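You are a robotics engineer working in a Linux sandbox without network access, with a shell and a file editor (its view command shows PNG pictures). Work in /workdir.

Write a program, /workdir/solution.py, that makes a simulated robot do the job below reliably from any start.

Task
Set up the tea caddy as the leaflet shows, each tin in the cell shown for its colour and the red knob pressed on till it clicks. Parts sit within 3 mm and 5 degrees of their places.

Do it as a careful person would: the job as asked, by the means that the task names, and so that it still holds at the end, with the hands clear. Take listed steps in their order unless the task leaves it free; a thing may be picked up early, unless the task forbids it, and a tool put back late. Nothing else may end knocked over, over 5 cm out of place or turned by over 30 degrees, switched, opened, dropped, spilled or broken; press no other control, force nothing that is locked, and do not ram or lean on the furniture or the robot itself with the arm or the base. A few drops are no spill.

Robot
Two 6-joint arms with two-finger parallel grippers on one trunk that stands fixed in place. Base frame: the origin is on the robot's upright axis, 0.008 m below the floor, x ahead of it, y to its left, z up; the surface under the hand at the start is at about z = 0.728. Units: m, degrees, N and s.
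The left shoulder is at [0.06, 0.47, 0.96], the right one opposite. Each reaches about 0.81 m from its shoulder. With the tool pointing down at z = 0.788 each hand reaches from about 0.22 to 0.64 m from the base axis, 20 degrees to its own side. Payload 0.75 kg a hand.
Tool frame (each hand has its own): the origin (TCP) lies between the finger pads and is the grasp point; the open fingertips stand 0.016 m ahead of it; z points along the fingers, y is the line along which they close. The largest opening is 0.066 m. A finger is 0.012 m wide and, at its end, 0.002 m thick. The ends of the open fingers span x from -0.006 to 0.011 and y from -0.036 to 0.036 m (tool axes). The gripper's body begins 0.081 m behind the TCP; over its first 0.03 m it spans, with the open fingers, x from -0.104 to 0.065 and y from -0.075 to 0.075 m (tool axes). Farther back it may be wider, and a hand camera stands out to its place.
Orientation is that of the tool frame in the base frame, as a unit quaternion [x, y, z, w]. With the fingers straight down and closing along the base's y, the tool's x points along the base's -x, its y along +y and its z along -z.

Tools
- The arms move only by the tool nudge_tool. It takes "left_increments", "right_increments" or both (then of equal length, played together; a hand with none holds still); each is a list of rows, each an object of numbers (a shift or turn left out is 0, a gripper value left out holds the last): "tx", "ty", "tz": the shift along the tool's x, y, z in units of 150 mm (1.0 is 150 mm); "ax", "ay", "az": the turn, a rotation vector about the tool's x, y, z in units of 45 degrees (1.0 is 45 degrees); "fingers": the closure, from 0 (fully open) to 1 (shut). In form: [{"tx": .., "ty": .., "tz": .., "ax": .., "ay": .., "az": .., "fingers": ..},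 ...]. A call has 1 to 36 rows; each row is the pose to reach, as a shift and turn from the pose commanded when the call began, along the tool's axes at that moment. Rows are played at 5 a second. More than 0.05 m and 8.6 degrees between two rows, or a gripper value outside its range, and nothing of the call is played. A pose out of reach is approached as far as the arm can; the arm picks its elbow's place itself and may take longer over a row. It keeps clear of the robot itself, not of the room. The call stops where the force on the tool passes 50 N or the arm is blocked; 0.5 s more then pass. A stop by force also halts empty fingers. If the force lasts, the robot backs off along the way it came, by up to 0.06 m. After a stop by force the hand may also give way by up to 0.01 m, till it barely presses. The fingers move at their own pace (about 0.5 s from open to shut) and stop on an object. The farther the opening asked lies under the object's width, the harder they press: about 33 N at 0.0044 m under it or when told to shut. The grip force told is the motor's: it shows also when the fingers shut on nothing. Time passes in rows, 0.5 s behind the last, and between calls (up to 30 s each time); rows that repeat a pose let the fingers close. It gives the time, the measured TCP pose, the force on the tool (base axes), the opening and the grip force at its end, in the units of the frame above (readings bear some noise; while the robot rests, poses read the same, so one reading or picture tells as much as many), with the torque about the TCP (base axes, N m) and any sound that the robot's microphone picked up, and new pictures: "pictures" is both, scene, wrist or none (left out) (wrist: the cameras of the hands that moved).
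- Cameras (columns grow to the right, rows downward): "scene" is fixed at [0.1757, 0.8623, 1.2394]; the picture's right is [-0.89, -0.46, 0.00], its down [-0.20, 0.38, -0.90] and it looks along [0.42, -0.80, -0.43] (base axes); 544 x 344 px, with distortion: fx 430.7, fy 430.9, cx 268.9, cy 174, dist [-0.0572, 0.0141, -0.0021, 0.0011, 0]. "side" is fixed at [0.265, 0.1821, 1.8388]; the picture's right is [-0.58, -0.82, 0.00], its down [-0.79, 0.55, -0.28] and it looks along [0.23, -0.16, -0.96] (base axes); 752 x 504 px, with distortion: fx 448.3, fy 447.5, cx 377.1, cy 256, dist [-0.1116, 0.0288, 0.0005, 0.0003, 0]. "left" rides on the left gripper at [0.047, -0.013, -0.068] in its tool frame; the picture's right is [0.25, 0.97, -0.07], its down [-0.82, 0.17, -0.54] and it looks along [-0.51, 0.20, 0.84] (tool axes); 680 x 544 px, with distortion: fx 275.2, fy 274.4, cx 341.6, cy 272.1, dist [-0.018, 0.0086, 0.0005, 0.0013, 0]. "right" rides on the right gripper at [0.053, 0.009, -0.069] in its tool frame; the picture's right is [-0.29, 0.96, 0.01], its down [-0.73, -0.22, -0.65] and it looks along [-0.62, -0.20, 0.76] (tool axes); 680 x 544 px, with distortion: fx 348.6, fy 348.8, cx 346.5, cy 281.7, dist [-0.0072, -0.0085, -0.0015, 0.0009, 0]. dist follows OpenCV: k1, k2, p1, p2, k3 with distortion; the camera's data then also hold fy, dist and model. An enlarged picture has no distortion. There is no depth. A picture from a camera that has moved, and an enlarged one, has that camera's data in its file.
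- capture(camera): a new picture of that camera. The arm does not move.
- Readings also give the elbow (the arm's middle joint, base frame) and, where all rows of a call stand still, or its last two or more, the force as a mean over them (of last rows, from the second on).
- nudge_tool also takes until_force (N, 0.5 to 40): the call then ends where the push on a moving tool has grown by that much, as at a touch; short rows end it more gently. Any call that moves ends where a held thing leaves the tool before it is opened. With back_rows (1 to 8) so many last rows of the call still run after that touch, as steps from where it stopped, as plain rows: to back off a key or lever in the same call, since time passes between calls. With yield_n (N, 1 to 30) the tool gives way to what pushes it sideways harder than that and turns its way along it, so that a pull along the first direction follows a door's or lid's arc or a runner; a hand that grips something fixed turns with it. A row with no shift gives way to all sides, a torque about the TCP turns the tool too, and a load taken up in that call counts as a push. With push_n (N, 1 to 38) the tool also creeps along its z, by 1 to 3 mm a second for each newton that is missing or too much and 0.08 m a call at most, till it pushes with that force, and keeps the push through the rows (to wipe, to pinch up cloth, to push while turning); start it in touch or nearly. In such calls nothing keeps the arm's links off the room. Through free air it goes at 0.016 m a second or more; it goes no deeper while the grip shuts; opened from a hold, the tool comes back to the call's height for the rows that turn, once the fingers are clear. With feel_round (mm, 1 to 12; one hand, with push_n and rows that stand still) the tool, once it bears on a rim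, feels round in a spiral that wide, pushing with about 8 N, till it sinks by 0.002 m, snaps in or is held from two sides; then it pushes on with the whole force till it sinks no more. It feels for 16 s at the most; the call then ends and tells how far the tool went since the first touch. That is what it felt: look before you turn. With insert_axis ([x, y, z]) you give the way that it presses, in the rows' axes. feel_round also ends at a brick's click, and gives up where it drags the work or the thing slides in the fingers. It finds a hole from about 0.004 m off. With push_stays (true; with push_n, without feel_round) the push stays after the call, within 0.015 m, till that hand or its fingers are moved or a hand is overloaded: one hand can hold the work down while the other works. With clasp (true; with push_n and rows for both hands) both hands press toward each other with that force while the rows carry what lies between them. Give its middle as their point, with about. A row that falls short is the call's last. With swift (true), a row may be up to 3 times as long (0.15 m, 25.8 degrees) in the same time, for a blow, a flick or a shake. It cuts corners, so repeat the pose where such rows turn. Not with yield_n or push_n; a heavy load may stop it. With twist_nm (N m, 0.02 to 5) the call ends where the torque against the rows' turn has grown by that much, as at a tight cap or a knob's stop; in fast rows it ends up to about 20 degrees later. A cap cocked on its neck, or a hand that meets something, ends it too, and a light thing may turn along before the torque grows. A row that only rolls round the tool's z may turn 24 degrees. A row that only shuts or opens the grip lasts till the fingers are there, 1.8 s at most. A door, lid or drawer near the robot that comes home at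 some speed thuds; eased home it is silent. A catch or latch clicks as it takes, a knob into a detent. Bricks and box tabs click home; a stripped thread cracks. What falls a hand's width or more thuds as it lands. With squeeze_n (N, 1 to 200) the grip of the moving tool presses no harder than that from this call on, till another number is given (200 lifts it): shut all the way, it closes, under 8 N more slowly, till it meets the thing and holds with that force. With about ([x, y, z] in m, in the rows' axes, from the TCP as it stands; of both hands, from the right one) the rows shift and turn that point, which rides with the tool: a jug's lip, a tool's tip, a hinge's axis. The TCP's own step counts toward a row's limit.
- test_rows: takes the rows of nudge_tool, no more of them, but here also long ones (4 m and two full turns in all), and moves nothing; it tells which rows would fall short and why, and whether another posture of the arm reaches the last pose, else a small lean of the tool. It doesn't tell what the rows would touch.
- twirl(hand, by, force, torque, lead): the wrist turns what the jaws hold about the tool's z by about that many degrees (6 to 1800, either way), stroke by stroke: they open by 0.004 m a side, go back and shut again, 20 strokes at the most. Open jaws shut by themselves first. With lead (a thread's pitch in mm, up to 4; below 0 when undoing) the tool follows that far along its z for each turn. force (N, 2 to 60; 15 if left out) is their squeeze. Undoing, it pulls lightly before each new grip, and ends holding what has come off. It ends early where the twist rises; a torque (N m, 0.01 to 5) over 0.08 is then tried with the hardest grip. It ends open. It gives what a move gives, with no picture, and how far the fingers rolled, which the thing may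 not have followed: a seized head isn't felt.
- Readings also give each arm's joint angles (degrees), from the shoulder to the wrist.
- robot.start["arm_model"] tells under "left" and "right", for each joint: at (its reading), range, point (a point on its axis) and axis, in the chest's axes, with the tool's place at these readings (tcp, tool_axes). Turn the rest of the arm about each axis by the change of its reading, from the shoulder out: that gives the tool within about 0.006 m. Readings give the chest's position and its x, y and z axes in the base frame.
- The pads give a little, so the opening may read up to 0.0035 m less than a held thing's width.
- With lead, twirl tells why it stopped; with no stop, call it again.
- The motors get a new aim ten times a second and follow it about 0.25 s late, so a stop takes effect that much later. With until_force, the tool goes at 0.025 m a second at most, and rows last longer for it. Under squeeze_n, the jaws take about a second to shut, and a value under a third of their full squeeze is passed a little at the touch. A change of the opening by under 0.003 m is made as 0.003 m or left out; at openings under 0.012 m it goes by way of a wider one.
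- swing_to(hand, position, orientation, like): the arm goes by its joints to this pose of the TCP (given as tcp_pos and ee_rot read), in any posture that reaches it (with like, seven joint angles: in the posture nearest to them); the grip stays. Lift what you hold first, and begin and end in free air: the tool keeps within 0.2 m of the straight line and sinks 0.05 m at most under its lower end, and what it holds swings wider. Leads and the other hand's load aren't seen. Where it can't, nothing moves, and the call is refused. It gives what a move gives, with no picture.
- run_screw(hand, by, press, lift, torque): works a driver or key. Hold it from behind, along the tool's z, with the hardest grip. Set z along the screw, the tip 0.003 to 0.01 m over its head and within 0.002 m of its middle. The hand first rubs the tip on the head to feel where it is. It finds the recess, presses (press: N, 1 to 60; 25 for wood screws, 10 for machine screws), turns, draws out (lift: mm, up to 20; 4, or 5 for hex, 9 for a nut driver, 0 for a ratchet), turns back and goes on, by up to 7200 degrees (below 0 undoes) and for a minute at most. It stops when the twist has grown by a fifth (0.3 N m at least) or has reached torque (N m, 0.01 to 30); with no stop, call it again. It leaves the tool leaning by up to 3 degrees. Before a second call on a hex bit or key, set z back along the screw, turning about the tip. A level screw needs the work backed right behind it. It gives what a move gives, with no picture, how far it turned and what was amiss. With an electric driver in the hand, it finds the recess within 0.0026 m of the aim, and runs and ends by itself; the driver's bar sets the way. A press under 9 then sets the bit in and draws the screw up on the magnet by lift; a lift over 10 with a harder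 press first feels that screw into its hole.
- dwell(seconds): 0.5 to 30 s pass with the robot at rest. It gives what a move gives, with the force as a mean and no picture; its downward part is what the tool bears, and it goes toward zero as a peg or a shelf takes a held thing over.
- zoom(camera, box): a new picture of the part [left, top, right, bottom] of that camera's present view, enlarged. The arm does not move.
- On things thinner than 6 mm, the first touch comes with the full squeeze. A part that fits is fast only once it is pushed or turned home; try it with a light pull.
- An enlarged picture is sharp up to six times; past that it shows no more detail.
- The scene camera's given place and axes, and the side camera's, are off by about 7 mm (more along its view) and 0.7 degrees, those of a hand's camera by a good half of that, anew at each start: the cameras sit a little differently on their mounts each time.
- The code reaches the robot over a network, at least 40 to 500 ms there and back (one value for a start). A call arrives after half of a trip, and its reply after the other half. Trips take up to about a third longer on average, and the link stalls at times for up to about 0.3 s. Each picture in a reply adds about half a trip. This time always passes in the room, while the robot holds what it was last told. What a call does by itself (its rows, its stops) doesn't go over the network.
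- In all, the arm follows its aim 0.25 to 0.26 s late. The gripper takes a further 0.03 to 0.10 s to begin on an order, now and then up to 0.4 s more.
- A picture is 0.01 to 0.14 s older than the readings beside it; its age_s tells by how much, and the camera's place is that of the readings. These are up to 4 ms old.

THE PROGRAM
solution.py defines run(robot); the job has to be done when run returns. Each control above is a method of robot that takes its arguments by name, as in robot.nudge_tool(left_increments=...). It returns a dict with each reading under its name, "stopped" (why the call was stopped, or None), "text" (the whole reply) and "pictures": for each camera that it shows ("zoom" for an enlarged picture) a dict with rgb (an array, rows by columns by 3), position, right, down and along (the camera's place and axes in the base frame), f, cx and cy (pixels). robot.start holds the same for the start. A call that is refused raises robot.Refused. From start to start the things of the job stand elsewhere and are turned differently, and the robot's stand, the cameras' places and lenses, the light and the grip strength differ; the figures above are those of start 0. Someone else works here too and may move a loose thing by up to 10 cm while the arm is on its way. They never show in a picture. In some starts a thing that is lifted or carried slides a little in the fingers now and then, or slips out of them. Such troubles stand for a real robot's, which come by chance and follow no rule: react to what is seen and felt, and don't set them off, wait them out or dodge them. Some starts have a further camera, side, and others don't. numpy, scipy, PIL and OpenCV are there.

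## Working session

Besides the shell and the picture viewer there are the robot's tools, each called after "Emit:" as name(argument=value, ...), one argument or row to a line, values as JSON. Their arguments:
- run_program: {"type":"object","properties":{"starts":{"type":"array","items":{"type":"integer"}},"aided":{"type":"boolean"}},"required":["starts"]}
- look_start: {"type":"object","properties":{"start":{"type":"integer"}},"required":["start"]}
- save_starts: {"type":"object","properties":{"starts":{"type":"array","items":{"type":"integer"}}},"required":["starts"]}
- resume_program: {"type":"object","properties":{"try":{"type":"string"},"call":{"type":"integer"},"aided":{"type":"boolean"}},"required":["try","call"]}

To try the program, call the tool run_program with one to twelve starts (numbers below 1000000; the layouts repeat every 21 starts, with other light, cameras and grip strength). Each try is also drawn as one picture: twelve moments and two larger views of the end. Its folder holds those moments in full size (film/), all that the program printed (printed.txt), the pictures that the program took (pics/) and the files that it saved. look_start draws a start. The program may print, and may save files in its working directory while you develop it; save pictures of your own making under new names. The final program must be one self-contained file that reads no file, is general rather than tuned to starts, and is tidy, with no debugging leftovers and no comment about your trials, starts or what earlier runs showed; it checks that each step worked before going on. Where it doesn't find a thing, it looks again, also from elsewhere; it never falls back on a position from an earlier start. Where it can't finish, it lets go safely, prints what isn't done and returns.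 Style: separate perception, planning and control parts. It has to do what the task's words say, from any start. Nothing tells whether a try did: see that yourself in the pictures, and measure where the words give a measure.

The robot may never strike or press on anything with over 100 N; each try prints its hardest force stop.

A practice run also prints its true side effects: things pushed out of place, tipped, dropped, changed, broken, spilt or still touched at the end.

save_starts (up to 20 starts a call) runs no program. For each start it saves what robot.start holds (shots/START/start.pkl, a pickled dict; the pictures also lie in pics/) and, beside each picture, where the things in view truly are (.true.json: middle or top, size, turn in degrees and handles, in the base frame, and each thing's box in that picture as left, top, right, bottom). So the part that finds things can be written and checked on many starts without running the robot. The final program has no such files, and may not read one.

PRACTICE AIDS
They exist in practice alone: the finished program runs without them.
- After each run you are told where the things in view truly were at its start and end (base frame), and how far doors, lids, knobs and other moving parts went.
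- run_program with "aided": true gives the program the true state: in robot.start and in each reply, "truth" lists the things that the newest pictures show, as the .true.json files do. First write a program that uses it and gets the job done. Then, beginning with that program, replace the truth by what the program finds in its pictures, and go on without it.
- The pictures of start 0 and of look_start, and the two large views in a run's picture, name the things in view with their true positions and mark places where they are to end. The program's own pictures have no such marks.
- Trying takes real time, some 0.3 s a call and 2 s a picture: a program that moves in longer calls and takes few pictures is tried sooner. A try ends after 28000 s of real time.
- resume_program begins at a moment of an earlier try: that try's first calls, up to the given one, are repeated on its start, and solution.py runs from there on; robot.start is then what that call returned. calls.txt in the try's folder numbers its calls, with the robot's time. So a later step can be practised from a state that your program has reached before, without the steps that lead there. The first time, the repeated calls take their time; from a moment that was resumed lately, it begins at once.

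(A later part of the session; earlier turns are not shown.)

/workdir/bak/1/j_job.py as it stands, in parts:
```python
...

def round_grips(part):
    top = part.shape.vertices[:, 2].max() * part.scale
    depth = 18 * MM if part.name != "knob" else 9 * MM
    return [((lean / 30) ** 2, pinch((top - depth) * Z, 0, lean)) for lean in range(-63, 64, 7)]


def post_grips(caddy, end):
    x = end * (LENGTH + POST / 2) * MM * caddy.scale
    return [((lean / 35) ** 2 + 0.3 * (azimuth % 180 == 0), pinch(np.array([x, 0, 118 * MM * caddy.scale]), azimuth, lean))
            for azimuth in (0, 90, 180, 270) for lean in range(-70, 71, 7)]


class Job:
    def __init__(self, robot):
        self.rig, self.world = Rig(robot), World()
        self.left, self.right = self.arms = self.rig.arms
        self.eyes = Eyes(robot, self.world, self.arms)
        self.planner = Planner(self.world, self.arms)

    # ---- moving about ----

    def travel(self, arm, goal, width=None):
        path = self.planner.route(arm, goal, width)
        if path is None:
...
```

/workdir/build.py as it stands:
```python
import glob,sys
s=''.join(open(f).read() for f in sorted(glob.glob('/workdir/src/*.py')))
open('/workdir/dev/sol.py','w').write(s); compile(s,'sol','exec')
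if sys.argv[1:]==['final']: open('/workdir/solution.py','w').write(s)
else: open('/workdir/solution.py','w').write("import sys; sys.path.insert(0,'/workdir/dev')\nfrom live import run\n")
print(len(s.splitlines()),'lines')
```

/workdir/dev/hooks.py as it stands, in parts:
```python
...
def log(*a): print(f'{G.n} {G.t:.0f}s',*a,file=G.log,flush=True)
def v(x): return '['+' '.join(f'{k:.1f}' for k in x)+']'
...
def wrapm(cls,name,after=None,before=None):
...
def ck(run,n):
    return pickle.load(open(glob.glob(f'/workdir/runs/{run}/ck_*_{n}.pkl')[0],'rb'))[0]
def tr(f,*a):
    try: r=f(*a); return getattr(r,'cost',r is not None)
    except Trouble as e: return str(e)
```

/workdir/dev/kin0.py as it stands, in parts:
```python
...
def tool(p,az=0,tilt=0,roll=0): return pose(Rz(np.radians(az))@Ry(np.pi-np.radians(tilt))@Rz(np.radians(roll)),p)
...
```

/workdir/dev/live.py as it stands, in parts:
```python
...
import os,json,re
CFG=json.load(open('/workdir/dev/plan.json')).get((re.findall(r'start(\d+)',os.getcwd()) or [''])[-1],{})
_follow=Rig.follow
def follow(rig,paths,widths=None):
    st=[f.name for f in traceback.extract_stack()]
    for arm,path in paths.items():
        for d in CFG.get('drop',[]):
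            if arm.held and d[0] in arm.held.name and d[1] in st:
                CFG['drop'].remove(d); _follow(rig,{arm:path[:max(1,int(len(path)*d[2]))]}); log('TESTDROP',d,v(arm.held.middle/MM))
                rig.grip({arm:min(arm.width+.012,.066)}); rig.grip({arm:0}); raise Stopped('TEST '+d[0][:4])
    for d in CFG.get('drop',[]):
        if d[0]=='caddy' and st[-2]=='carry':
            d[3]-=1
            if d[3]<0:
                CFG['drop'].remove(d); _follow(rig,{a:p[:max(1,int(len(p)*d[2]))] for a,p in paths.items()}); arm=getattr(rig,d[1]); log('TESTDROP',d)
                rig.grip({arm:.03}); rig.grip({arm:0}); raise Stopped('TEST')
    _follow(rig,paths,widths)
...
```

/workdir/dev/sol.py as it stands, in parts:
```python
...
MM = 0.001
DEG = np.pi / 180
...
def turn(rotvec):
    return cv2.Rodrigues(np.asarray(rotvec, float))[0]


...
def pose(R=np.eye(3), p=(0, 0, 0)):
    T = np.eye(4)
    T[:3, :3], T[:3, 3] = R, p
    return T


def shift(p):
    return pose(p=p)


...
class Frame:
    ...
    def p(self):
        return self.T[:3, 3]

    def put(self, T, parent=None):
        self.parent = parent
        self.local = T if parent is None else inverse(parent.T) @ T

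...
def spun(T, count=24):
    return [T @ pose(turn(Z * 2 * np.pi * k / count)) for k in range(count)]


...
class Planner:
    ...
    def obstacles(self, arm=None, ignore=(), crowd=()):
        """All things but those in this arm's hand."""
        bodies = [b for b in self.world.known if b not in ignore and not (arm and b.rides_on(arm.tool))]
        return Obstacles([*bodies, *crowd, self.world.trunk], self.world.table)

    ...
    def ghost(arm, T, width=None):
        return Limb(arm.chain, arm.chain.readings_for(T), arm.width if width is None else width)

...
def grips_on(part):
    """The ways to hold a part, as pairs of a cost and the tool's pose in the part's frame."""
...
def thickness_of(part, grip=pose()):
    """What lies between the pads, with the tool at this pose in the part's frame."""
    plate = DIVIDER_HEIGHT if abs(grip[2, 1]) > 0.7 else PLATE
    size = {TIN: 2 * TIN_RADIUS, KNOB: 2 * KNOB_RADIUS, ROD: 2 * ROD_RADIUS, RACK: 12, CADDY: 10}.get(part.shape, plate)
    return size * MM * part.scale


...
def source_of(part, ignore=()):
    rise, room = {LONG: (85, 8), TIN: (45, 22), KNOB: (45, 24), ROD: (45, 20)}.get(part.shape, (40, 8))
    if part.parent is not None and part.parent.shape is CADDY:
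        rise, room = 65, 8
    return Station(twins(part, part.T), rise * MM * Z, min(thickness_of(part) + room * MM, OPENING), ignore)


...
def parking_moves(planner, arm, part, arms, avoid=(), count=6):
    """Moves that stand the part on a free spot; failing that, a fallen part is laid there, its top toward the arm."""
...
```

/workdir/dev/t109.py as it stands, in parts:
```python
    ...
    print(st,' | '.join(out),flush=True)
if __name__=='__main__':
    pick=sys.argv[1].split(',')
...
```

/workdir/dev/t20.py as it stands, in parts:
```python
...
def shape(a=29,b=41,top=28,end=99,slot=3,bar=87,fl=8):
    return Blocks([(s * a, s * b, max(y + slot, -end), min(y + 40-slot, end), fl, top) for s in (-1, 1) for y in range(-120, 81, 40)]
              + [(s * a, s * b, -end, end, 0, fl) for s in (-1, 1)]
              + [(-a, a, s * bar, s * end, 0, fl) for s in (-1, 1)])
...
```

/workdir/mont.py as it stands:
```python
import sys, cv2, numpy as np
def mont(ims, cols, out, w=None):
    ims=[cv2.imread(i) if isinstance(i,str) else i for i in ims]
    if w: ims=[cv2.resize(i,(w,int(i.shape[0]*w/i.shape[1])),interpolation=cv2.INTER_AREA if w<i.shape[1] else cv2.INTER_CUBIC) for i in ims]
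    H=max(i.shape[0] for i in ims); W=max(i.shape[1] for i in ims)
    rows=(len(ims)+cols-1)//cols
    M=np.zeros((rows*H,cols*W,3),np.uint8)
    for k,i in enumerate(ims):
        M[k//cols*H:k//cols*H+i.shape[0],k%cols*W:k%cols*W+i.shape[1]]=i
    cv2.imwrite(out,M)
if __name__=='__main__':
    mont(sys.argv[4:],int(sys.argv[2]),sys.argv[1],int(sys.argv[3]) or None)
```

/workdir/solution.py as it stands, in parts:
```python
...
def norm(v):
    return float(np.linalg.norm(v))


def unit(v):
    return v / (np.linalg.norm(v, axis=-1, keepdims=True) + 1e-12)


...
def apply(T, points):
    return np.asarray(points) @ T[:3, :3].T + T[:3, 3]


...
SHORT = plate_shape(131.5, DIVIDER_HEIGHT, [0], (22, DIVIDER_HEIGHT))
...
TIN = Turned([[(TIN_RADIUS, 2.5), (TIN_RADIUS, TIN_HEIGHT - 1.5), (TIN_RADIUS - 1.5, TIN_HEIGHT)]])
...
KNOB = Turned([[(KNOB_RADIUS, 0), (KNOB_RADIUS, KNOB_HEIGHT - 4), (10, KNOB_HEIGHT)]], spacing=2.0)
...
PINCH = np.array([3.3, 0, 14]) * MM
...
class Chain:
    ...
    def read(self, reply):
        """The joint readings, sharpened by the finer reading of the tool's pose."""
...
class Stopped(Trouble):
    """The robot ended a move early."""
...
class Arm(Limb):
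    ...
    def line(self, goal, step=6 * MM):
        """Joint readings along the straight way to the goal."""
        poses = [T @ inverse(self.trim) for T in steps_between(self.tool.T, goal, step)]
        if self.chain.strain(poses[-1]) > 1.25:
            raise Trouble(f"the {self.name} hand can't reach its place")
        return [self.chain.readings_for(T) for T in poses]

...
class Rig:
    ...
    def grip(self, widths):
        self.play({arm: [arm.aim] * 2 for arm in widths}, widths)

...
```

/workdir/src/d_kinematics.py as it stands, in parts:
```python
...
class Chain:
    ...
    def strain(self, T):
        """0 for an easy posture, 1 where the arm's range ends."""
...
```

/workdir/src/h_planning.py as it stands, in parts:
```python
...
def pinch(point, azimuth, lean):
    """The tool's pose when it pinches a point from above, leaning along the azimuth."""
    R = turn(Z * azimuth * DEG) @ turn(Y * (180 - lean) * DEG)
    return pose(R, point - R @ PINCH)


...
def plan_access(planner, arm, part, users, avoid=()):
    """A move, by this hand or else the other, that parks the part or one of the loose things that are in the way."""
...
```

View /workdir/v/end066.png

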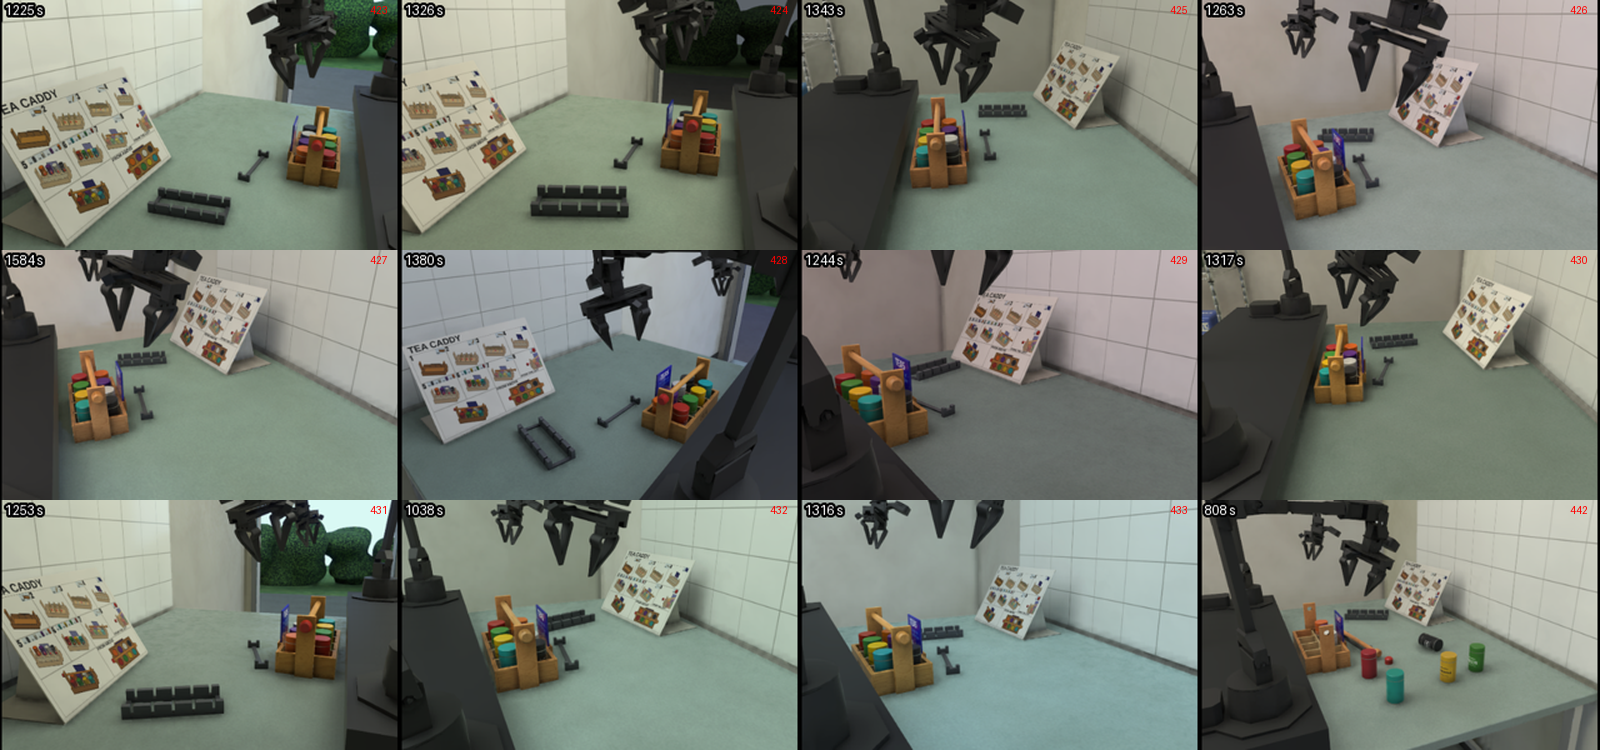

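```bash
cd /workdir && P=runs/066_start442/pics; python3 mont.py v/a.png 3 450 $P/464_right.png $P/468_right.png $P/479_right.png $P/483_right.png $P/553_right.png $P/557_right.png; sed -n 35,50p src/h_planning.py; grep -n "def choose" -A48 src/h_planning.py; sed -n 266,404p src/h_planning.py; sed -n 433,449p src/h_planning.py
```

```text
def pinch(point, azimuth, lean):
    """The tool's pose when it pinches a point from above, leaning along the azimuth."""
    R = turn(Z * azimuth * DEG) @ turn(Y * (180 - lean) * DEG)
    return pose(R, point - R @ PINCH)


def spun(T, count=24):
    return [T @ pose(turn(Z * 2 * np.pi * k / count)) for k in range(count)]


class Station:
    """Where a part is taken or left: its equally good poses, the hand's way out, and the fingers' opening."""

    def __init__(self, poses, way_out, width, ignore=(), crowd=()):
        self.poses, self.way_out, self.width, self.ignore, self.crowd = poses, way_out, width, ignore, crowd

98:    def choose(self, arm, part, grips, stations, bound=20.0):
99-        """The best of the (cost, grip) pairs: its whole cost, the grip and the part's pose at each station."""
100-        obstacles, best = [self.obstacles(None, (part, *station.ignore), station.crowd) for station in stations], None
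101-        for others in obstacles:
102-            others.floor = np.clip(part.bottom, others.floor - 5 * MM, others.floor)   # the table's height at the part
103-        for cost, grip in sorted(((cost + self.whim(), grip) for cost, grip in grips), key=lambda option: option[0]):
104-            poses = []
105-            while cost < bound and len(poses) < len(stations):
106-                more, T = self._best_stand(arm, grip, stations[len(poses)], obstacles[len(poses)], bound - cost)
107-                cost = np.inf if T is None else cost + more
108-                poses.append(T)
109-            if cost < bound:
110-                bound, best = cost, (cost, grip, poses)
111-        return best
112-
113-    def _waypoints(self, chain, corners):
114-        """Joint readings, a row apart, along straight lines in joint space."""
115-        path = [corners[0]]
116-        for a, b in zip(corners, corners[1:]):
117-            poses = [chain.forward(q) for q in np.linspace(a, b, 7)]
118-            steps = np.array([difference(A, B) for A, B in zip(poses, poses[1:])])
119-            rows = max(6 * np.linalg.norm(steps[:, :3], axis=1).max() / 0.03,
120-                       6 * np.linalg.norm(steps[:, 3:], axis=1).max() / (6.5 * DEG), np.abs(b - a).max() / (8 * DEG))
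121-            path += list(np.linspace(a, b, int(np.ceil(rows - 0.01)) + 1)[1:])
122-        return path
123-
124-    def route(self, arm, goal, width=None):
125-        """A path to the goal: straight if that is free, else raised and drawn in toward the shoulder."""
126-        chain, obstacles, other = arm.chain, self.obstacles(arm), self.other_arm(arm)
127-        ghost = Limb(chain, arm.q, max(arm.width, width or 0))
128-        load = [b.copy_at(b.local, ghost.tool) for b in self.world.known if b.parent is arm.tool]
129-
130-        def gap(q):
131-            ghost.q = q
132-            ghost.place()
133-            return obstacles.gap(load + ghost.outer, other.gap(load + ghost.outer, 50 * MM) / 2)
134-
135-        def lifted(q, rise, draw):
136-            T = shift(rise * Z) @ chain.forward(q)
137-            w = chain.wrist(T)
138-            out = min(max(norm(w[:2]) - draw, min(norm(w[:2]), 0.3)), np.sqrt(max(REACH ** 2 - w[2] ** 2, 0.04)))
139-            q = chain.solve(shift((out / norm(w[:2]) - 1) * w * (1, 1, 0)) @ T)
140-            return np.clip(q, chain.limits[:, 0] + 4 * DEG, chain.limits[:, 1] - 4 * DEG)
141-
142-        start, end, floor = arm.q, chain.readings_for(goal), self.world.floor
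143-        rising = bool(self.world.missing) and min(arm.tool.p[2], goal[2, 3]) < floor + 40 * MM
144-        obstacles.floor = self.world.table if rising else floor
145-        ends = [(chain.forward(q)[:3, 3], gap(q) - 2 * MM) for q in (start, end)]
146-        if ends[1][1] < -3 * MM:
def plan_drawing(planner, body, awkwardness):
    """A one-handed slide through free room to where the body's awkwardness (m) is least; None if none lessens it."""
    obstacles = planner.obstacles(ignore=planner.world.group(body))
    obstacles.floor, options, steps = 0, [], np.arange(-0.12, 0.13, 0.02)
    brink, now = min(0.22, body.outside(body.shape.vertices)[:, 0].min() - MM), awkwardness(body)
    along = unit(min(body.T[:3, 0], body.T[:3, 2], key=lambda axis: abs(axis[2])) * (1, 1, 0))
    for ahead, aside, yaw in itertools.product(steps, steps, (-20, -10, 0, 10, 20)):
        way = ahead * along + aside * np.cross(Z, along)
        ghost = body.copy_at(pose(turn(Z * yaw * DEG), body.middle + way) @ shift(-body.middle) @ body.T)
        cost = awkwardness(ghost) + 0.1 * norm(way) + abs(yaw) * MM
        if cost < now - MM and ghost.outside(body.shape.vertices)[:, 0].min() > brink and over_table(ghost.middle):
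            options.append((cost, ghost.T))
    room = min(obstacles.gap([body], 12 * MM) - 2 * MM, 10 * MM)
    for _, goal in (sorted(options, key=lambda option: option[0])
                    if plan_slide(planner, planner.arms, body, body.T) else ()):
        if obstacles.gap([body.copy_at(between(body.T, goal, share)) for share in (1, 0.75, 0.5, 0.25)],
                         12 * MM) > room:
            move = plan_slide(planner, planner.arms, body, goal)
            if move:
                return move
    return None


def plan_drawing_near(planner, caddy):
    """A slide after which both hands reach the caddy's posts better."""
    return plan_drawing(planner, caddy, lambda ghost: max(
        norm(ghost.at(-arm.chain.side * LENGTH, 0, HOLE) - arm.chain.shoulder) for arm in planner.arms))


def plan_drawing_away(planner, caddy, part):
    """A slide of the caddy that leaves room for the fingers round a part that has fallen beside it."""
    return plan_drawing(planner, caddy, lambda ghost: max(0.09 - ghost.distance(part.middle[None])[0], 0))


def plan_drawing_clear(planner, arm, part):
    """A slide that brings the middle of a fallen rod or divider out into the open, within this hand's reach."""
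    others = np.vstack(planner.obstacles(ignore=[part]).skins)[:, :2]

    def awkwardness(ghost):
        room = np.linalg.norm(others - ghost.middle[:2], axis=1).min()
        return 2 * max(0.1 - room, 0) + max(abs(norm(ghost.middle - arm.chain.shoulder) - 0.5) - 0.1, 0)

    return plan_drawing(planner, part, awkwardness)


def post_grips(caddy, end):
    x = end * (LENGTH + POST / 2) * MM * caddy.scale
    return [((lean / 35) ** 2 + 0.3 * (azimuth % 180 == 0),
             pinch(np.array([x, 0, 118 * MM * caddy.scale]), azimuth, lean))
            for azimuth in (0, 90, 180, 270) for lean in range(-70, 71, 7)]


def grips_on(part):
    """The ways to hold a part, as pairs of a cost and the tool's pose in the part's frame."""
    top = part.shape.vertices[:, 2].max() * part.scale
    if part.shape in (TIN, KNOB):
        depth = (18 if part.shape is TIN else 11) * MM
        if part.upright:
            outermost = [(6.5, pinch((top - 0.7 * depth) * Z - np.sign(lean) * thickness_of(part) / 6 * X, 0, lean))
                         for lean in (-91, -84, -70, -63, 63, 70, 84, 91)]
            return [((lean / 35) ** 2, pinch((top - depth) * Z, 0, lean)) for lean in range(-84, 85, 7)] + outermost
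        return [(abs(lean) / 90, pinch(np.interp(abs(lean), (70, 110), (top - depth, depth)) * Z, 0, lean))
                for lean in range(-175, 180, 10)]
    places = {SHORT: [(19, 14, 0.5), (30, 14, 0.75), (40, 14, 1), (44, 11, 1.3)], CARD: [(0, 14, 0), (25, 14, 0.6)],
              LONG: [(19, 14, 0.5), (30, 14, 0.75), (19, 9, 1.2), (85, 14, 6)]}[part.shape]
    # The camera is best over a plate's longer part, but on the long divider that puts the motor close to a post.
    preference = 0.7 if part.shape is LONG else -0.2
    return [(cost + (lean / 30) ** 2 + max(preference * np.sign(x * np.cos(azimuth * DEG)), 0),
             pinch(np.array([x * MM, 0, top - depth * MM]), azimuth, lean))
            for aside, depth, cost in places for x in sorted({-aside, aside})
            for azimuth in (0, 180) for lean in (*range(-56, 57, 8), -4, 4)]


def bottom_grips(plate):
    return [(cost + 1, plate.flipped(pose()) @ grip) for cost, grip in grips_on(plate)]


def edge_grips(plate, farthest=56):
    """Grips across the height of a divider that lies flat on either face, up to so many mm from its middle."""
    places = [x for x in (24, 42, 56, 90, 120) if x <= min(farthest, plate.shape.vertices[:, 0].max() / MM)]
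    return [(x / 40 + (lean / 30) ** 2,
             pose(turn(face * X * np.pi / 2), (plate.shape.centre + end * x * MM * X) * plate.scale)
             @ pinch(np.zeros(3), azimuth, lean))
            for x, end, face, azimuth, lean in itertools.product(places, (-1, 1), (-1, 1), (0, 180), range(-48, 49, 8))]


def grasp_pose(part, grip):
    """The tool's pose for this grip. A plate in a slot is taken upright however it seems to lean, or it would wedge."""
    T, normal = part.T @ grip, part.T[:3, 1]
    lean, slotted = np.arcsin(np.clip(normal[2], -1, 1)), part.parent and part.parent.shape in (RACK, CADDY)
    if part.shape in (SHORT, LONG, CARD) and abs(lean) < (20 if slotted else 6) * DEG:
        T[:3, :3] = turn(-lean * unit(np.cross(normal, Z))) @ T[:3, :3]
    return T


def thickness_of(part, grip=pose()):
    """What lies between the pads, with the tool at this pose in the part's frame."""
    plate = DIVIDER_HEIGHT if abs(grip[2, 1]) > 0.7 else PLATE
    size = {TIN: 2 * TIN_RADIUS, KNOB: 2 * KNOB_RADIUS, ROD: 2 * ROD_RADIUS, RACK: 12, CADDY: 10}.get(part.shape, plate)
    return size * MM * part.scale


def twins(part, T):
    """The poses in which a part looks the same as at T."""
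    return spun(T, 24 if isinstance(part.shape, Turned) else 1 if part.shape is CARD else 2)


def source_of(part, ignore=()):
    rise, room = {LONG: (85, 8), TIN: (45, 22), KNOB: (45, 24), ROD: (45, 20)}.get(part.shape, (40, 8))
    if part.parent is not None and part.parent.shape is CADDY:
        rise, room = 65, 8
    return Station(twins(part, part.T), rise * MM * Z, min(thickness_of(part) + room * MM, OPENING), ignore)


class Move:
    """A planned pick and place."""

    def __init__(self, arm, part, stations, plan):
        self.arm, self.part, self.source, self.target = arm, part, stations[0], stations[-1]
        self.cost, self.grip, self.poses = plan


def needed(move, part):
    """The move, where the work can't go on without one."""
    if not move:
        raise Trouble(f"no grip for the {part.name}")
    return move


def plan_move(planner, arm, part, target, bound=20.0, grips=None):
    """A move of the part to the target; a part that is in the hand keeps its grip."""
    if arm.held is part:
        stations, grips = [target], [(0, inverse(part.local))]
    else:
        stations, grips = [source_of(part), target], grips or grips_on(part)
    plan = planner.choose(arm, part, grips, stations, bound)
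    return plan and Move(arm, part, stations, plan)


def free_spots(planner, part, arms, avoid=()):
    """Places on the table that these arms reach and that leave room round the part, the best first."""
    world = planner.world
    grid = np.array([(x, y, world.table + 15 * MM)
                     for x in np.arange(0.3, 0.63, 0.02) for y in np.arange(-0.5, 0.5, 0.02)])
    others = [b for b in [*world.known, *avoid] if b is not part and b.parent is None]
    room = np.min([np.linalg.norm((grid[:, None] - b.outside(b.shape.skin))[..., :2], axis=2).min(1)
                   for b in others], axis=0)
    reach = np.max([np.linalg.norm((grid - arm.chain.shoulder)[:, :2], axis=1) for arm in arms], axis=0)
    cost = (np.maximum(0.1 - room, 0) / 0.03) ** 2 + (np.maximum(np.abs(reach - 0.46) - 0.08, 0) / 0.05) ** 2
    cost += np.linalg.norm(grid - part.middle, axis=1) + 100 * (room < 0.045)
    while cost.min() < 100:
        spot = grid[np.argmin(cost)]
        yield shift((*spot[:2], world.table))
        cost += 100 * (np.linalg.norm(grid - spot, axis=1) < 0.05)
```

View /workdir/v/a.png

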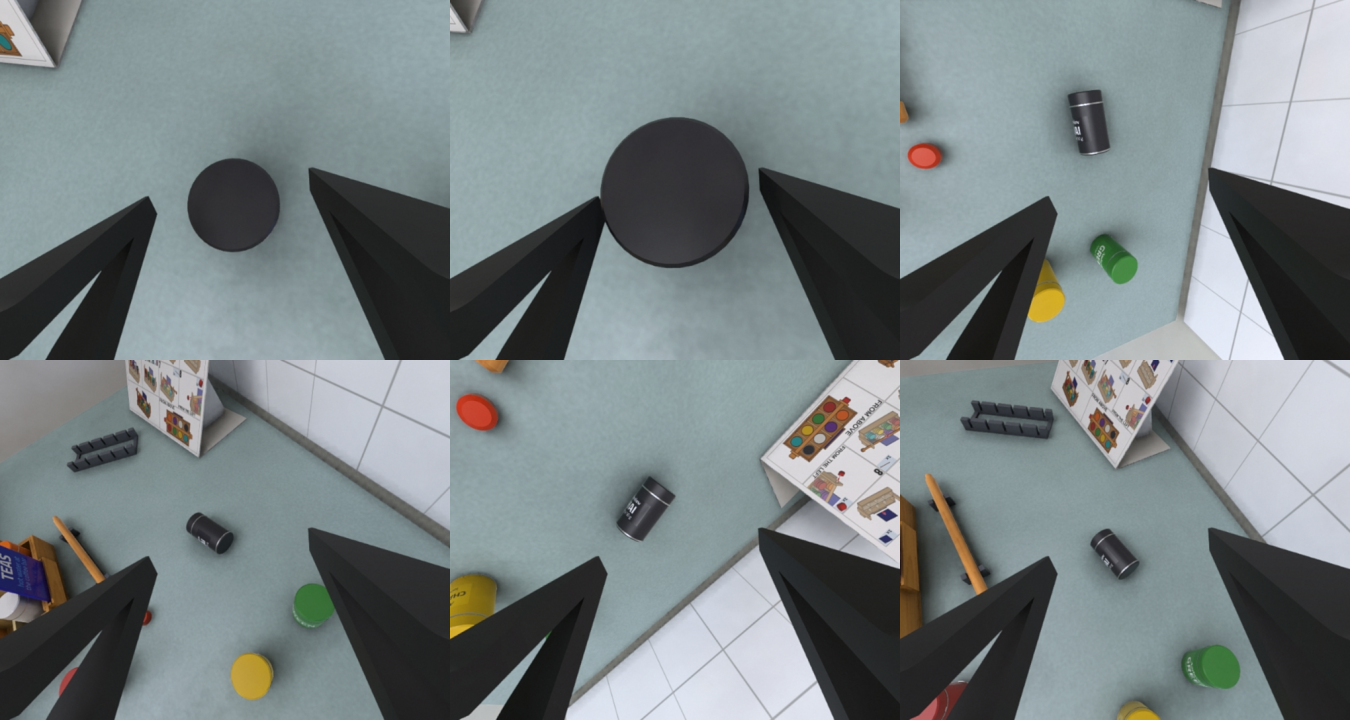

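```bash
cd /workdir && sed -n 10,33p src/h_planning.py; sed -n 70,97p src/h_planning.py; grep -n "def strain" -A14 src/d_kinematics.py; grep -n "^REACH\|^PINCH" src/*.py; ls runs/059_start3{6,7}*/ck_* | head -0; for r in runs/0[45]*_start*; do s=${r##*start}; if [ $((s%21)) = 1 ] && ls $r/ck_* >/dev/null 2>&1; then echo $r $(grep -a "CHECKPOINT 10" $r/log.txt); fi; done
```

```text
class Obstacles:
    def __init__(self, bodies, floor):
        self.bodies, self.floor = bodies, floor
        self.skins = [body.outside(body.shape.skin) for body in bodies]
        self.lo, self.hi = (np.reshape([f(skin, axis=0) for skin in self.skins], (-1, 3)) for f in (np.min, np.max))

    def gap(self, bodies, most):
        """The least distance between the bodies and the obstacles, counted up to `most`."""
        for body in bodies:
            skin = body.outside(body.shape.skin)
            lo, hi = skin.min(0) - most, skin.max(0) + most
            most = min(most, skin[:, 2].min() - self.floor)
            for k in np.flatnonzero(np.all((self.lo < hi) & (self.hi > lo), axis=1)):
                mine = skin[np.all((skin > self.lo[k] - most) & (skin < self.hi[k] + most), axis=1)]
                theirs = self.skins[k][np.all((self.skins[k] > lo) & (self.skins[k] < hi), axis=1)]
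                most = min(self.bodies[k].distance(mine).min(initial=most), body.distance(theirs).min(initial=most))
                if most < -2 * MM:
                    return float(most)
        return float(most)

    def scraped_by(self, palm):
        """Whether the gripper's body would rub on a post, and so wedge the caddy between itself and its load."""
        return Obstacles([b for b in self.bodies if b.shape is CADDY], 0).gap([palm], 2 * POST_ROOM) < POST_ROOM

    def ghost(arm, T, width=None):
        return Limb(arm.chain, arm.chain.readings_for(T), arm.width if width is None else width)

    def _best_stand(self, arm, grip, station, obstacles, bound):
        """The cheapest of a station's poses for this grip, if one costs less than the bound."""
        options, most = [], 1 + 0.06 * self.variety
        for T in station.poses:
            strain = arm.chain.strain(T @ grip)
            if strain <= most:
                strain = max(strain, arm.chain.strain(shift(station.way_out) @ T @ grip))
            if strain <= most:
                options.append((0.5 * strain ** 2 + 0.03 * abs(arm.chain.solve(T @ grip)[5])
                                + 0.3 * (1 + (T @ grip)[2, 2]), T))
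        best = None
        for cost, T in sorted(options, key=lambda option: option[0]):
            if cost >= bound:
                break
            gap = 10 * MM
            for share in (0, 0.4, 1):
                hand = self.ghost(arm, shift(share * station.way_out) @ T @ grip, station.width)
                gap = obstacles.gap(hand.outer, gap)
                total = cost + ((10 * MM - gap) / (6 * MM)) ** 3 if gap > -2 * MM else np.inf
                if total >= bound or gap < POST_ROOM and obstacles.scraped_by(hand.tool):
                    break
            else:
                bound, best = total, T
        return bound, best

77:    def strain(self, T):
78-        """0 for an easy posture, 1 where the arm's range ends."""
79-        reach = norm(self.wrist(T))
80-        if reach > REACH:
81-            return 1 + (reach - REACH) / 0.03
82-        q = self.solve(T) - self.offsets
83-        room = np.minimum(q - self.limits[:, 0], self.limits[:, 1] - q).min()
84-        return max(0, 1 + (reach - REACH) / 0.03, 1 - (room - 3 * DEG) / (12 * DEG), 1 + (0.2 - reach) / 0.04)
85-
86-
87-class Limb:
88-    """The bodies of an arm at one moment. trim is what a picture has added to the tool's pose."""
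89-
90-    def __init__(self, chain, q, width):
91-        self.chain, self.q, self.width, self.trim = chain, q, width, pose()
src/c_parts.py:56:PINCH = np.array([3.3, 0, 14]) * MM
src/d_kinematics.py:8:REACH = 0.596
runs/041_start253
runs/042_start274 565 842s CHECKPOINT 10
runs/044_start316 558 858s CHECKPOINT 10
runs/045_start316
```

```bash
cd /workdir && cat > dev/t121.py <<'E'
from hooks import *
J=ck('044_start316',558); w=J.world; P=J.planner; R=J.right; tin=w.tins['black']
def lay(x,y,az):
    r=thickness_of(tin)/2
    tin.put(shift((x,y,w.table+r))@pose(turn(Z*az*DEG)@turn(Y*np.pi/2))@shift(-tin.shape.centre*tin.scale))
if __name__=='__main__':
    print([(b.name,v(b.middle/MM)) for b in w.small], w.table, tin.scale, R.chain.shoulder)
    lay(.695,-.10,105); print(tr(plan_access,P,R,tin,[R]))
    src=source_of(tin); ob=P.obstacles(None,(tin,)); rows=[]
    for (c,g),lean in zip(grips_on(tin),range(-175,180,10)):
        for k,T in enumerate(spun(tin.T,48)):
            G_=T@g
            if G_[2,2]>0: continue
            s=R.chain.strain(G_)
            if s<2.2:
                gap=ob.gap(P.ghost(R,G_,src.width).outer,.02)
                if gap>-.004: rows.append((round(s,2),round(gap/MM,1),lean,k,v(G_[:3,2]*10),v(G_[:3,1]*10),round(R.chain.strain(shift(src.way_out)@G_),2)))
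    for r in sorted(rows)[:16]: print(r)
E
cd dev && time python3 t121.py; cd ..; grep -n "def wrist" -A6 src/d_kinematics.py; grep -n "def take\b" -A26 src/j_skills.py; grep -n "def pick" -A16 src/j_skills.py; grep -n "def reach_for" -A32 src/j_skills.py; sed -n 276,282p src/j_skills.py
```

```text
[('red tin', '[348.2 -231.9 748.7]'), ('yellow tin', '[624.0 -347.9 771.6]'), ('green tin', '[750.8 -324.7 770.0]'), ('teal tin', '[421.0 -388.6 770.3]'), ('black tin', '[721.3 -158.0 769.9]'), ('knob', '[498.3 -153.1 734.5]')] 0.7237601831948703 1.058853339964212 [ 0.1 -0.5  1. ]
the hands can't get at the black tin
(1.02, 1.2, -105, 19, '[5.0 4.0 -7.7]', '[7.7 2.1 6.1]', np.float64(1.09))
(1.03, 1.2, 105, 43, '[5.0 4.0 -7.7]', '[-7.7 -2.1 -6.1]', np.float64(1.09))
(1.07, 0.7, 115, 43, '[4.2 5.5 -7.2]', '[-7.7 -2.1 -6.1]', np.float64(1.19))
(np.float64(1.08), -1.9, 105, 42, '[5.9 4.3 -6.8]', '[-6.8 -1.8 -7.1]', np.float64(0.63))
(np.float64(1.09), -1.9, -105, 18, '[5.9 4.3 -6.8]', '[6.8 1.8 7.1]', np.float64(0.64))
(1.1, 0.7, -115, 19, '[4.2 5.5 -7.2]', '[7.7 2.1 6.1]', 1.01)
(1.16, -1.3, -85, 18, '[7.0 1.0 -7.0]', '[6.8 1.8 7.1]', 1.07)
(np.float64(1.22), -2.4, 115, 42, '[5.1 5.7 -6.4]', '[-6.8 -1.8 -7.1]', np.float64(0.74))
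(np.float64(1.23), -1.4, -95, 18, '[6.6 2.7 -7.0]', '[6.8 1.8 7.1]', np.float64(0.78))
(1.25, 1.9, -95, 19, '[5.6 2.4 -7.9]', '[7.7 2.1 6.1]', 1.2)
(1.26, -1.3, 85, 42, '[7.0 1.0 -7.0]', '[-6.8 -1.8 -7.1]', 1.16)
(np.float64(1.27), -2.4, -115, 18, '[5.1 5.7 -6.4]', '[6.8 1.8 7.1]', np.float64(0.79))
(np.float64(1.27), -1.4, 95, 42, '[6.6 2.7 -7.0]', '[-6.8 -1.8 -7.1]', np.float64(0.82))
(1.3, 1.9, 95, 43, '[5.6 2.4 -7.9]', '[-7.7 -2.1 -6.1]', 1.25)
(1.37, 0.3, 125, 43, '[3.3 6.8 -6.5]', '[-7.7 -2.1 -6.1]', 1.25)
(1.45, -2.5, 135, 42, '[3.0 8.1 -5.0]', '[-6.8 -1.8 -7.1]', 1.25)
44:    def wrist(self, T):
45-        return T[:3, 3] - HAND * T[:3, 2] - self.shoulder
46-
47-    def solve(self, T):
48-        w = self.wrist(T)
49-        bend = np.arccos(np.clip((w @ w - UPPER_ARM ** 2 - FOREARM ** 2) / (2 * UPPER_ARM * FOREARM), -1, 1))
50-        lean = np.arctan2(norm(w[:2]), w[2]) - np.arctan2(FOREARM * np.sin(bend), UPPER_ARM + FOREARM * np.cos(bend))
209:    def take(self, arm, part, grip):
210-        self.rig.grip({arm: 0})
211-        if not arm.grips(thickness_of(part, grip)):
212-            self.let_go(arm, min(arm.width + 8 * MM, OPENING))
213-            raise Unseen(part)
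214-        off = difference(pose(), inverse(arm.tool.T) @ part.T @ grip) * (1, 0, 1, 0, 1, 0)
215-        part.put(arm.tool.T @ twist(off) @ inverse(grip), arm.tool)
216-        arm.held, arm.taken = part, part.local
217-
218-    def let_go(self, arm, width, onto=None):
219-        if arm.held:
220-            arm.held.put(arm.held.T, onto)
221-        arm.held = None
222-        self.rig.grip({arm: width})
223-        self.rig.reset_aim(arm, arm.aim)
224-
225-    def take_over(self, taker, grip, station):
226-        """Take the part out of the other hand, which then backs off."""
227-        giver = self.rig.other(taker)
228-        self.reach_for(taker, giver.held, grip, station, self.in_hand(giver))
229-        self.take(taker, giver.held, grip)
230-        giver.held = taker.exit = None
231-        self.let_go(giver, min(giver.width + 20 * MM, OPENING))
232-        self.back_off(giver, 45 * MM)
233-
234-    def pick(self, move):
235-        arm, part = move.arm, move.part
234:    def pick(self, move):
235-        arm, part = move.arm, move.part
236-        if arm.held is not part:
237-            part.put(move.poses[0], part.parent)
238-            self.reach_for(arm, part, move.grip, move.source, resting_spread(part))
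239-            self.take(arm, part, move.grip)
240-
241-    def fetch(self, move):
242-        """Take the part, unless it is in the hand, and hold it where its way in begins."""
243-        arm = move.arm
244-        self.pick(move)
245-        self.withdraw(arm)
246-        self.check_hold(arm)
247-        self.hover(arm, move.poses[-1] @ inverse(move.part.local), move.target.way_out)
248-        self.check_hold(arm)
249-
250-    def park(self, move):
193:    def reach_for(self, arm, part, grip, station, spread):
194-        """Bring the open fingers round the part, once it has been seen at rest."""
195-        def goal(share):
196-            return shift(share * station.way_out) @ grasp_pose(part, grip)
197-
198-        self.hover(arm, goal(0), station.way_out, station.width)
199-        for _ in range(5):
200-            moved = self.size_up(arm, part, spread)
201-            self.rig.settle(arm, goal(1), 3 * MM)
202-            if moved < 6 * MM:
203-                break
204-        for share in (35 * MM / norm(station.way_out), 0) if norm(station.way_out) > 60 * MM else (0,):
205-            self.rig.settle(arm, goal(share), 2 * MM)
206-            self.eyes.track(self.eyes.views(arm), {part: 0.4 * spread}, least=0.2)
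207-        self.rig.settle(arm, goal(0), 1.2 * MM)
208-
209-    def take(self, arm, part, grip):
210-        self.rig.grip({arm: 0})
211-        if not arm.grips(thickness_of(part, grip)):
212-            self.let_go(arm, min(arm.width + 8 * MM, OPENING))
213-            raise Unseen(part)
214-        off = difference(pose(), inverse(arm.tool.T) @ part.T @ grip) * (1, 0, 1, 0, 1, 0)
215-        part.put(arm.tool.T @ twist(off) @ inverse(grip), arm.tool)
216-        arm.held, arm.taken = part, part.local
217-
218-    def let_go(self, arm, width, onto=None):
219-        if arm.held:
220-            arm.held.put(arm.held.T, onto)
221-        arm.held = None
222-        self.rig.grip({arm: width})
223-        self.rig.reset_aim(arm, arm.aim)
224-
225-    def take_over(self, taker, grip, station):
        self.withdraw(arm)
        self.eyes.track(self.eyes.views(arm), {body: 2 * resting_spread(body)})

    def carry(self, caddy, way, grips):
        """Both hands take the caddy by its posts."""
        rig, table = self.rig, self.world.table
        for arm, (grip, station, _) in grips.items():
real	0m1.487s
user	0m1.274s
sys	0m0.116s
```

```bash
cd /workdir && cat > dev/t122.py <<'E'
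from t121 import *
from multiprocessing import Pool
def far(az):
    lo,hi=.62,.86
    for _ in range(6):
        d=(lo+hi)/2; ok=False
        for P.variety in (0,2):
            lay(.06+d*np.cos(.528),-.47+d*np.sin(.528),30+az); tin.put(tin.T@pose(turn(Z*d*1000)))
            ok=ok or next(parking_moves(P,R,tin,[R],count=2),None) is not None
        lo,hi=(d,hi) if ok else (lo,d)
    return f'{az}:{lo/MM:.0f}'
if __name__=='__main__':
    with Pool(8) as p: print(*p.map(far,range(0,181,15)))
E
nproc; cd dev; time python3 t122.py; cd ..; grep -n "def withdraw" -A22 src/j_skills.py; grep -n "def hover" -A14 src/j_skills.py; sed -n 54,85p src/c_parts.py
```

```text
2
0:759 15:762 30:762 45:759 60:740 75:732 90:725 105:729 120:740 135:751 150:755 165:759 180:770
41:    def withdraw(self, arm):
42-        """Leave the work by the way that the hand came in."""
43-        if arm.exit:
44-            (direction, point), arm.exit = arm.exit, None
45-            distance = (point - arm.tool.p) @ direction
46-            while distance > 3 * MM and arm.chain.strain(shift(distance * direction) @ arm.tool.T) > 1.2:
47-                distance -= 5 * MM
48-            if distance > 3 * MM:
49-                self.move_by(arm, distance * direction)
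50-
51-    def back_off(self, arm, distance):
52-        arm.exit = -arm.tool.T[:3, 2], apply(arm.tool.T, -distance * Z)
53-        self.withdraw(arm)
54-
55-    def part_hands(self):
56-        """The robot refuses to move arms that are too close to each other, except apart."""
57-        for arm in (arm for arm in self.arms if not arm.held):
58-            for way in self.planner.ways_apart(arm)[:3]:
59-                with contextlib.suppress(Stopped):
60-                    self.move_by(arm, way)
61-                    return
62-
63-    def travel(self, arm, goal, width=None, make_way=True):
78:    def hover(self, arm, T, way_out, width=None):
79-        """Travel to where the straight way in to the tool pose T begins."""
80-        self.travel(arm, shift(way_out) @ T, width)
81-        arm.exit = unit(way_out), T[:3, 3] + way_out
82-
83-    def look_from(self, arm, eye, target, roll=0, width=OPENING, make_way=True):
84-        """Aim the camera at a spot on the table; places are those for the left arm, mirrored for the right."""
85-        mirror = np.array([1, arm.chain.side, 1])
86-        T = self.planner.gaze(arm.chain, mirror * eye, mirror * (*target, self.world.table), roll * arm.chain.side)
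87-        self.travel(arm, T, width, make_way)
88-
89-    def retire(self, arm, make_way=True):
90-        self.look_from(arm, (0.30, 0.36, 1.13), (0.42, 0.25), 0, None, make_way)
91-
92-    def stand_back(self, arm):

# The gripper in tool axes; a finger's y counts outward from its pad.
PINCH = np.array([3.3, 0, 14]) * MM
FINGER_END = np.array([(-1.8, 0.2, 16.2), (8.4, 0.2, 16.2), (8.4, 1.9, 16.2), (-1.8, 1.9, 16.2),
                       (-14, 3.3, -24), (20.7, 3.3, -24), (17, 18.4, -24), (-10.4, 18.4, -24)])
FINGER_ROOT = np.array([(-22, 5, -44), (27, 5, -44), (24, 26, -44), (-18, 26, -44),
                        (-20, 5, -75), (25, 5, -75), (23, 26, -75), (-16, 26, -75)])
FINGERS = [Shape([FINGER_END * (1, s, 1), np.vstack([FINGER_END[4:], FINGER_ROOT]) * (1, s, 1)],
                 lines=[(0, 1), (1, 2), (2, 3), (3, 0), (0, 4), (1, 5), (2, 6), (3, 7)]) for s in (-1, 1)]
LINKS = [Blocks([(-32, 32, -45, 45, 0, 330)], 50), Blocks([(-25, 25, -45, 45, 0, 315)], 50)]
OPENING = 66 * MM
TRUNK = Blocks([(-100, 175, -600, 600, 700, 845), (-100, 60, -70, 70, 835, 1600)]
               + [(-40, 150, s * 380, s * 560, 835, 1000) for s in (-1, 1)], 500)


def palm_shape(lens):
    x, y, z = lens / MM
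    return Blocks([(-24, 30, -75, 75, -99, -75), (-28, 28, -30, 30, -215, -99), (-108, -28, -23, 23, -140, -98),
                   (30, x + 20, y - 15, y + 15, z - 22, z + 6)], 500)
real	0m26.163s
user	0m47.034s
sys	0m3.583s
```

```bash
cd /workdir && PYTHONPATH=. python3 - <<'E'
from dev.ed import *
s=open('src/h_planning.py').read()
a=s.index('def grips_on(part):'); b=s.index('    places = {SHORT: [(19, 14, 0.5)')
new='''def round_grips(part):
    """Grips on a tin or the knob; those that stop short of its axis are for the end of the arm's reach."""
    top, depth = part.shape.vertices[:, 2].max() * part.scale, (18 if part.shape is TIN else 11) * MM

    def outermost(height, leans):
        return [pinch(height * Z - side * thickness_of(part) / 6 * X, 0, side * lean)
                for side in (-1, 1) for lean in leans]

    if part.upright:
        return ([((lean / 35) ** 2, pinch((top - depth) * Z, 0, lean)) for lean in range(-84, 85, 7)]
                + [(6.5, grip) for grip in outermost(top - 0.7 * depth, (63, 70, 84, 91))])
    ends = outermost(top - depth, (55, 70, 85, 100)) + outermost(depth, (80, 95, 110, 125))
    return ([(abs(lean) / 90, pinch(np.interp(abs(lean), (70, 110), (top - depth, depth)) * Z, 0, lean))
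             for lean in range(-175, 180, 10)]
            + [(5, pose(turn(Z * roll * DEG)) @ grip) for grip in ends for roll in (0, 5, 10)])


def grips_on(part):
    """The ways to hold a part, as pairs of a cost and the tool's pose in the part's frame."""
    if part.shape in (TIN, KNOB):
        return round_grips(part)
    top = part.shape.vertices[:, 2].max() * part.scale
'''
open('src/h_planning.py','w').write(s[:a]+new+s[b:])
E
python3 build.py; cp bak/solution_066.py solution.py; cd dev; time python3 t122.py; python3 - <<'E'
from t121 import *
lay(.695,-.10,105); m=plan_access(P,R,tin,[R]); print(m.cost,v(apply(m.grip,PINCH)/MM),v(m.grip[:3,2]*10),v(m.poses[-1][:3,2]*10),v(m.poses[-1][:3,3]/MM))
E
```

```text
3183 lines
0:759 15:762 30:766 45:770 60:770 75:755 90:755 105:751 120:759 135:770 150:766 165:762 180:770
6.287470290349725 [8.4 0.0 18.0] [-10.0 0.0 0.9] [-5.9 -8.1 0.0] [567.5 -222.7 749.0]
real	0m28.311s
user	0m51.757s
sys	0m3.304s
```

```bash
cd /workdir && python3 - <<'E'
s=open('dev/live.py').read()
s=s.replace("""    for arm,path in paths.items():
        for d in CFG.get('drop',[]):""","""    for arm,path in paths.items():
        for d in CFG.get('topple',[]):
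            t=arm.held
            if t and d[0] in t.name and 'withdraw' in st:
                CFG['topple'].remove(d); ax=unit((t.p-arm.chain.shoulder)*(1,1,0)); pv=t.p+np.sign(d[1])*thickness_of(t)/2*np.cross(ax,Z); log('TESTTOPPLE',d)
                _follow(rig,{arm:arm.line(pose(turn(ax*d[1]*DEG),pv+d[2]*MM*ax+.006*Z)@shift(-pv)@arm.tool.T)})
                rig.grip({arm:.066}); _follow(rig,{arm:arm.line(shift(.05*Z-.05*ax)@arm.tool.T)}); rig.grip({arm:0}); raise Stopped('TEST '+d[0][:4])
        for d in CFG.get('drop',[]):""",1)
s+="""
def a_pick(j,m):
    if m.part.shape in(TIN,KNOB) and not m.part.upright and m.arm.held is not m.part:
        T=m.poses[0]; r=(m.part.middle-m.arm.chain.shoulder)*(1,1,0)
        s='LY %d %d° off%d'%(norm(r)/MM,np.arccos(unit(r)@T[:3,2])/DEG,norm(apply(m.grip,PINCH)[:2])/MM); log(s); print(s,end='| ')
wrapm(Job,'pick',None,a_pick)
"""
open('dev/live.py','w').write(s)
import json
json.dump({"1":{"steps":[10],"topple":[["black",-42,15]]},"4":{"steps":[10,12],"topple":[["black",42,10],["green",-42,0]]},"8":{"steps":[7,8],"topple":[["orange",-42,5],["purple",42,25]]},"11":{"steps":[8,13],"topple":[["purple",-42,22],["yellow",42,8]]},"16":{"steps":[7],"topple":[["orange",42,18]]},"18":{"steps":[13],"topple":[["yellow",-42,30]]}},open('dev/plan.json','w'))
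E
cp dev/plan.json dev/plan067.json; python3 build.py
```

```text
3183 lines
```

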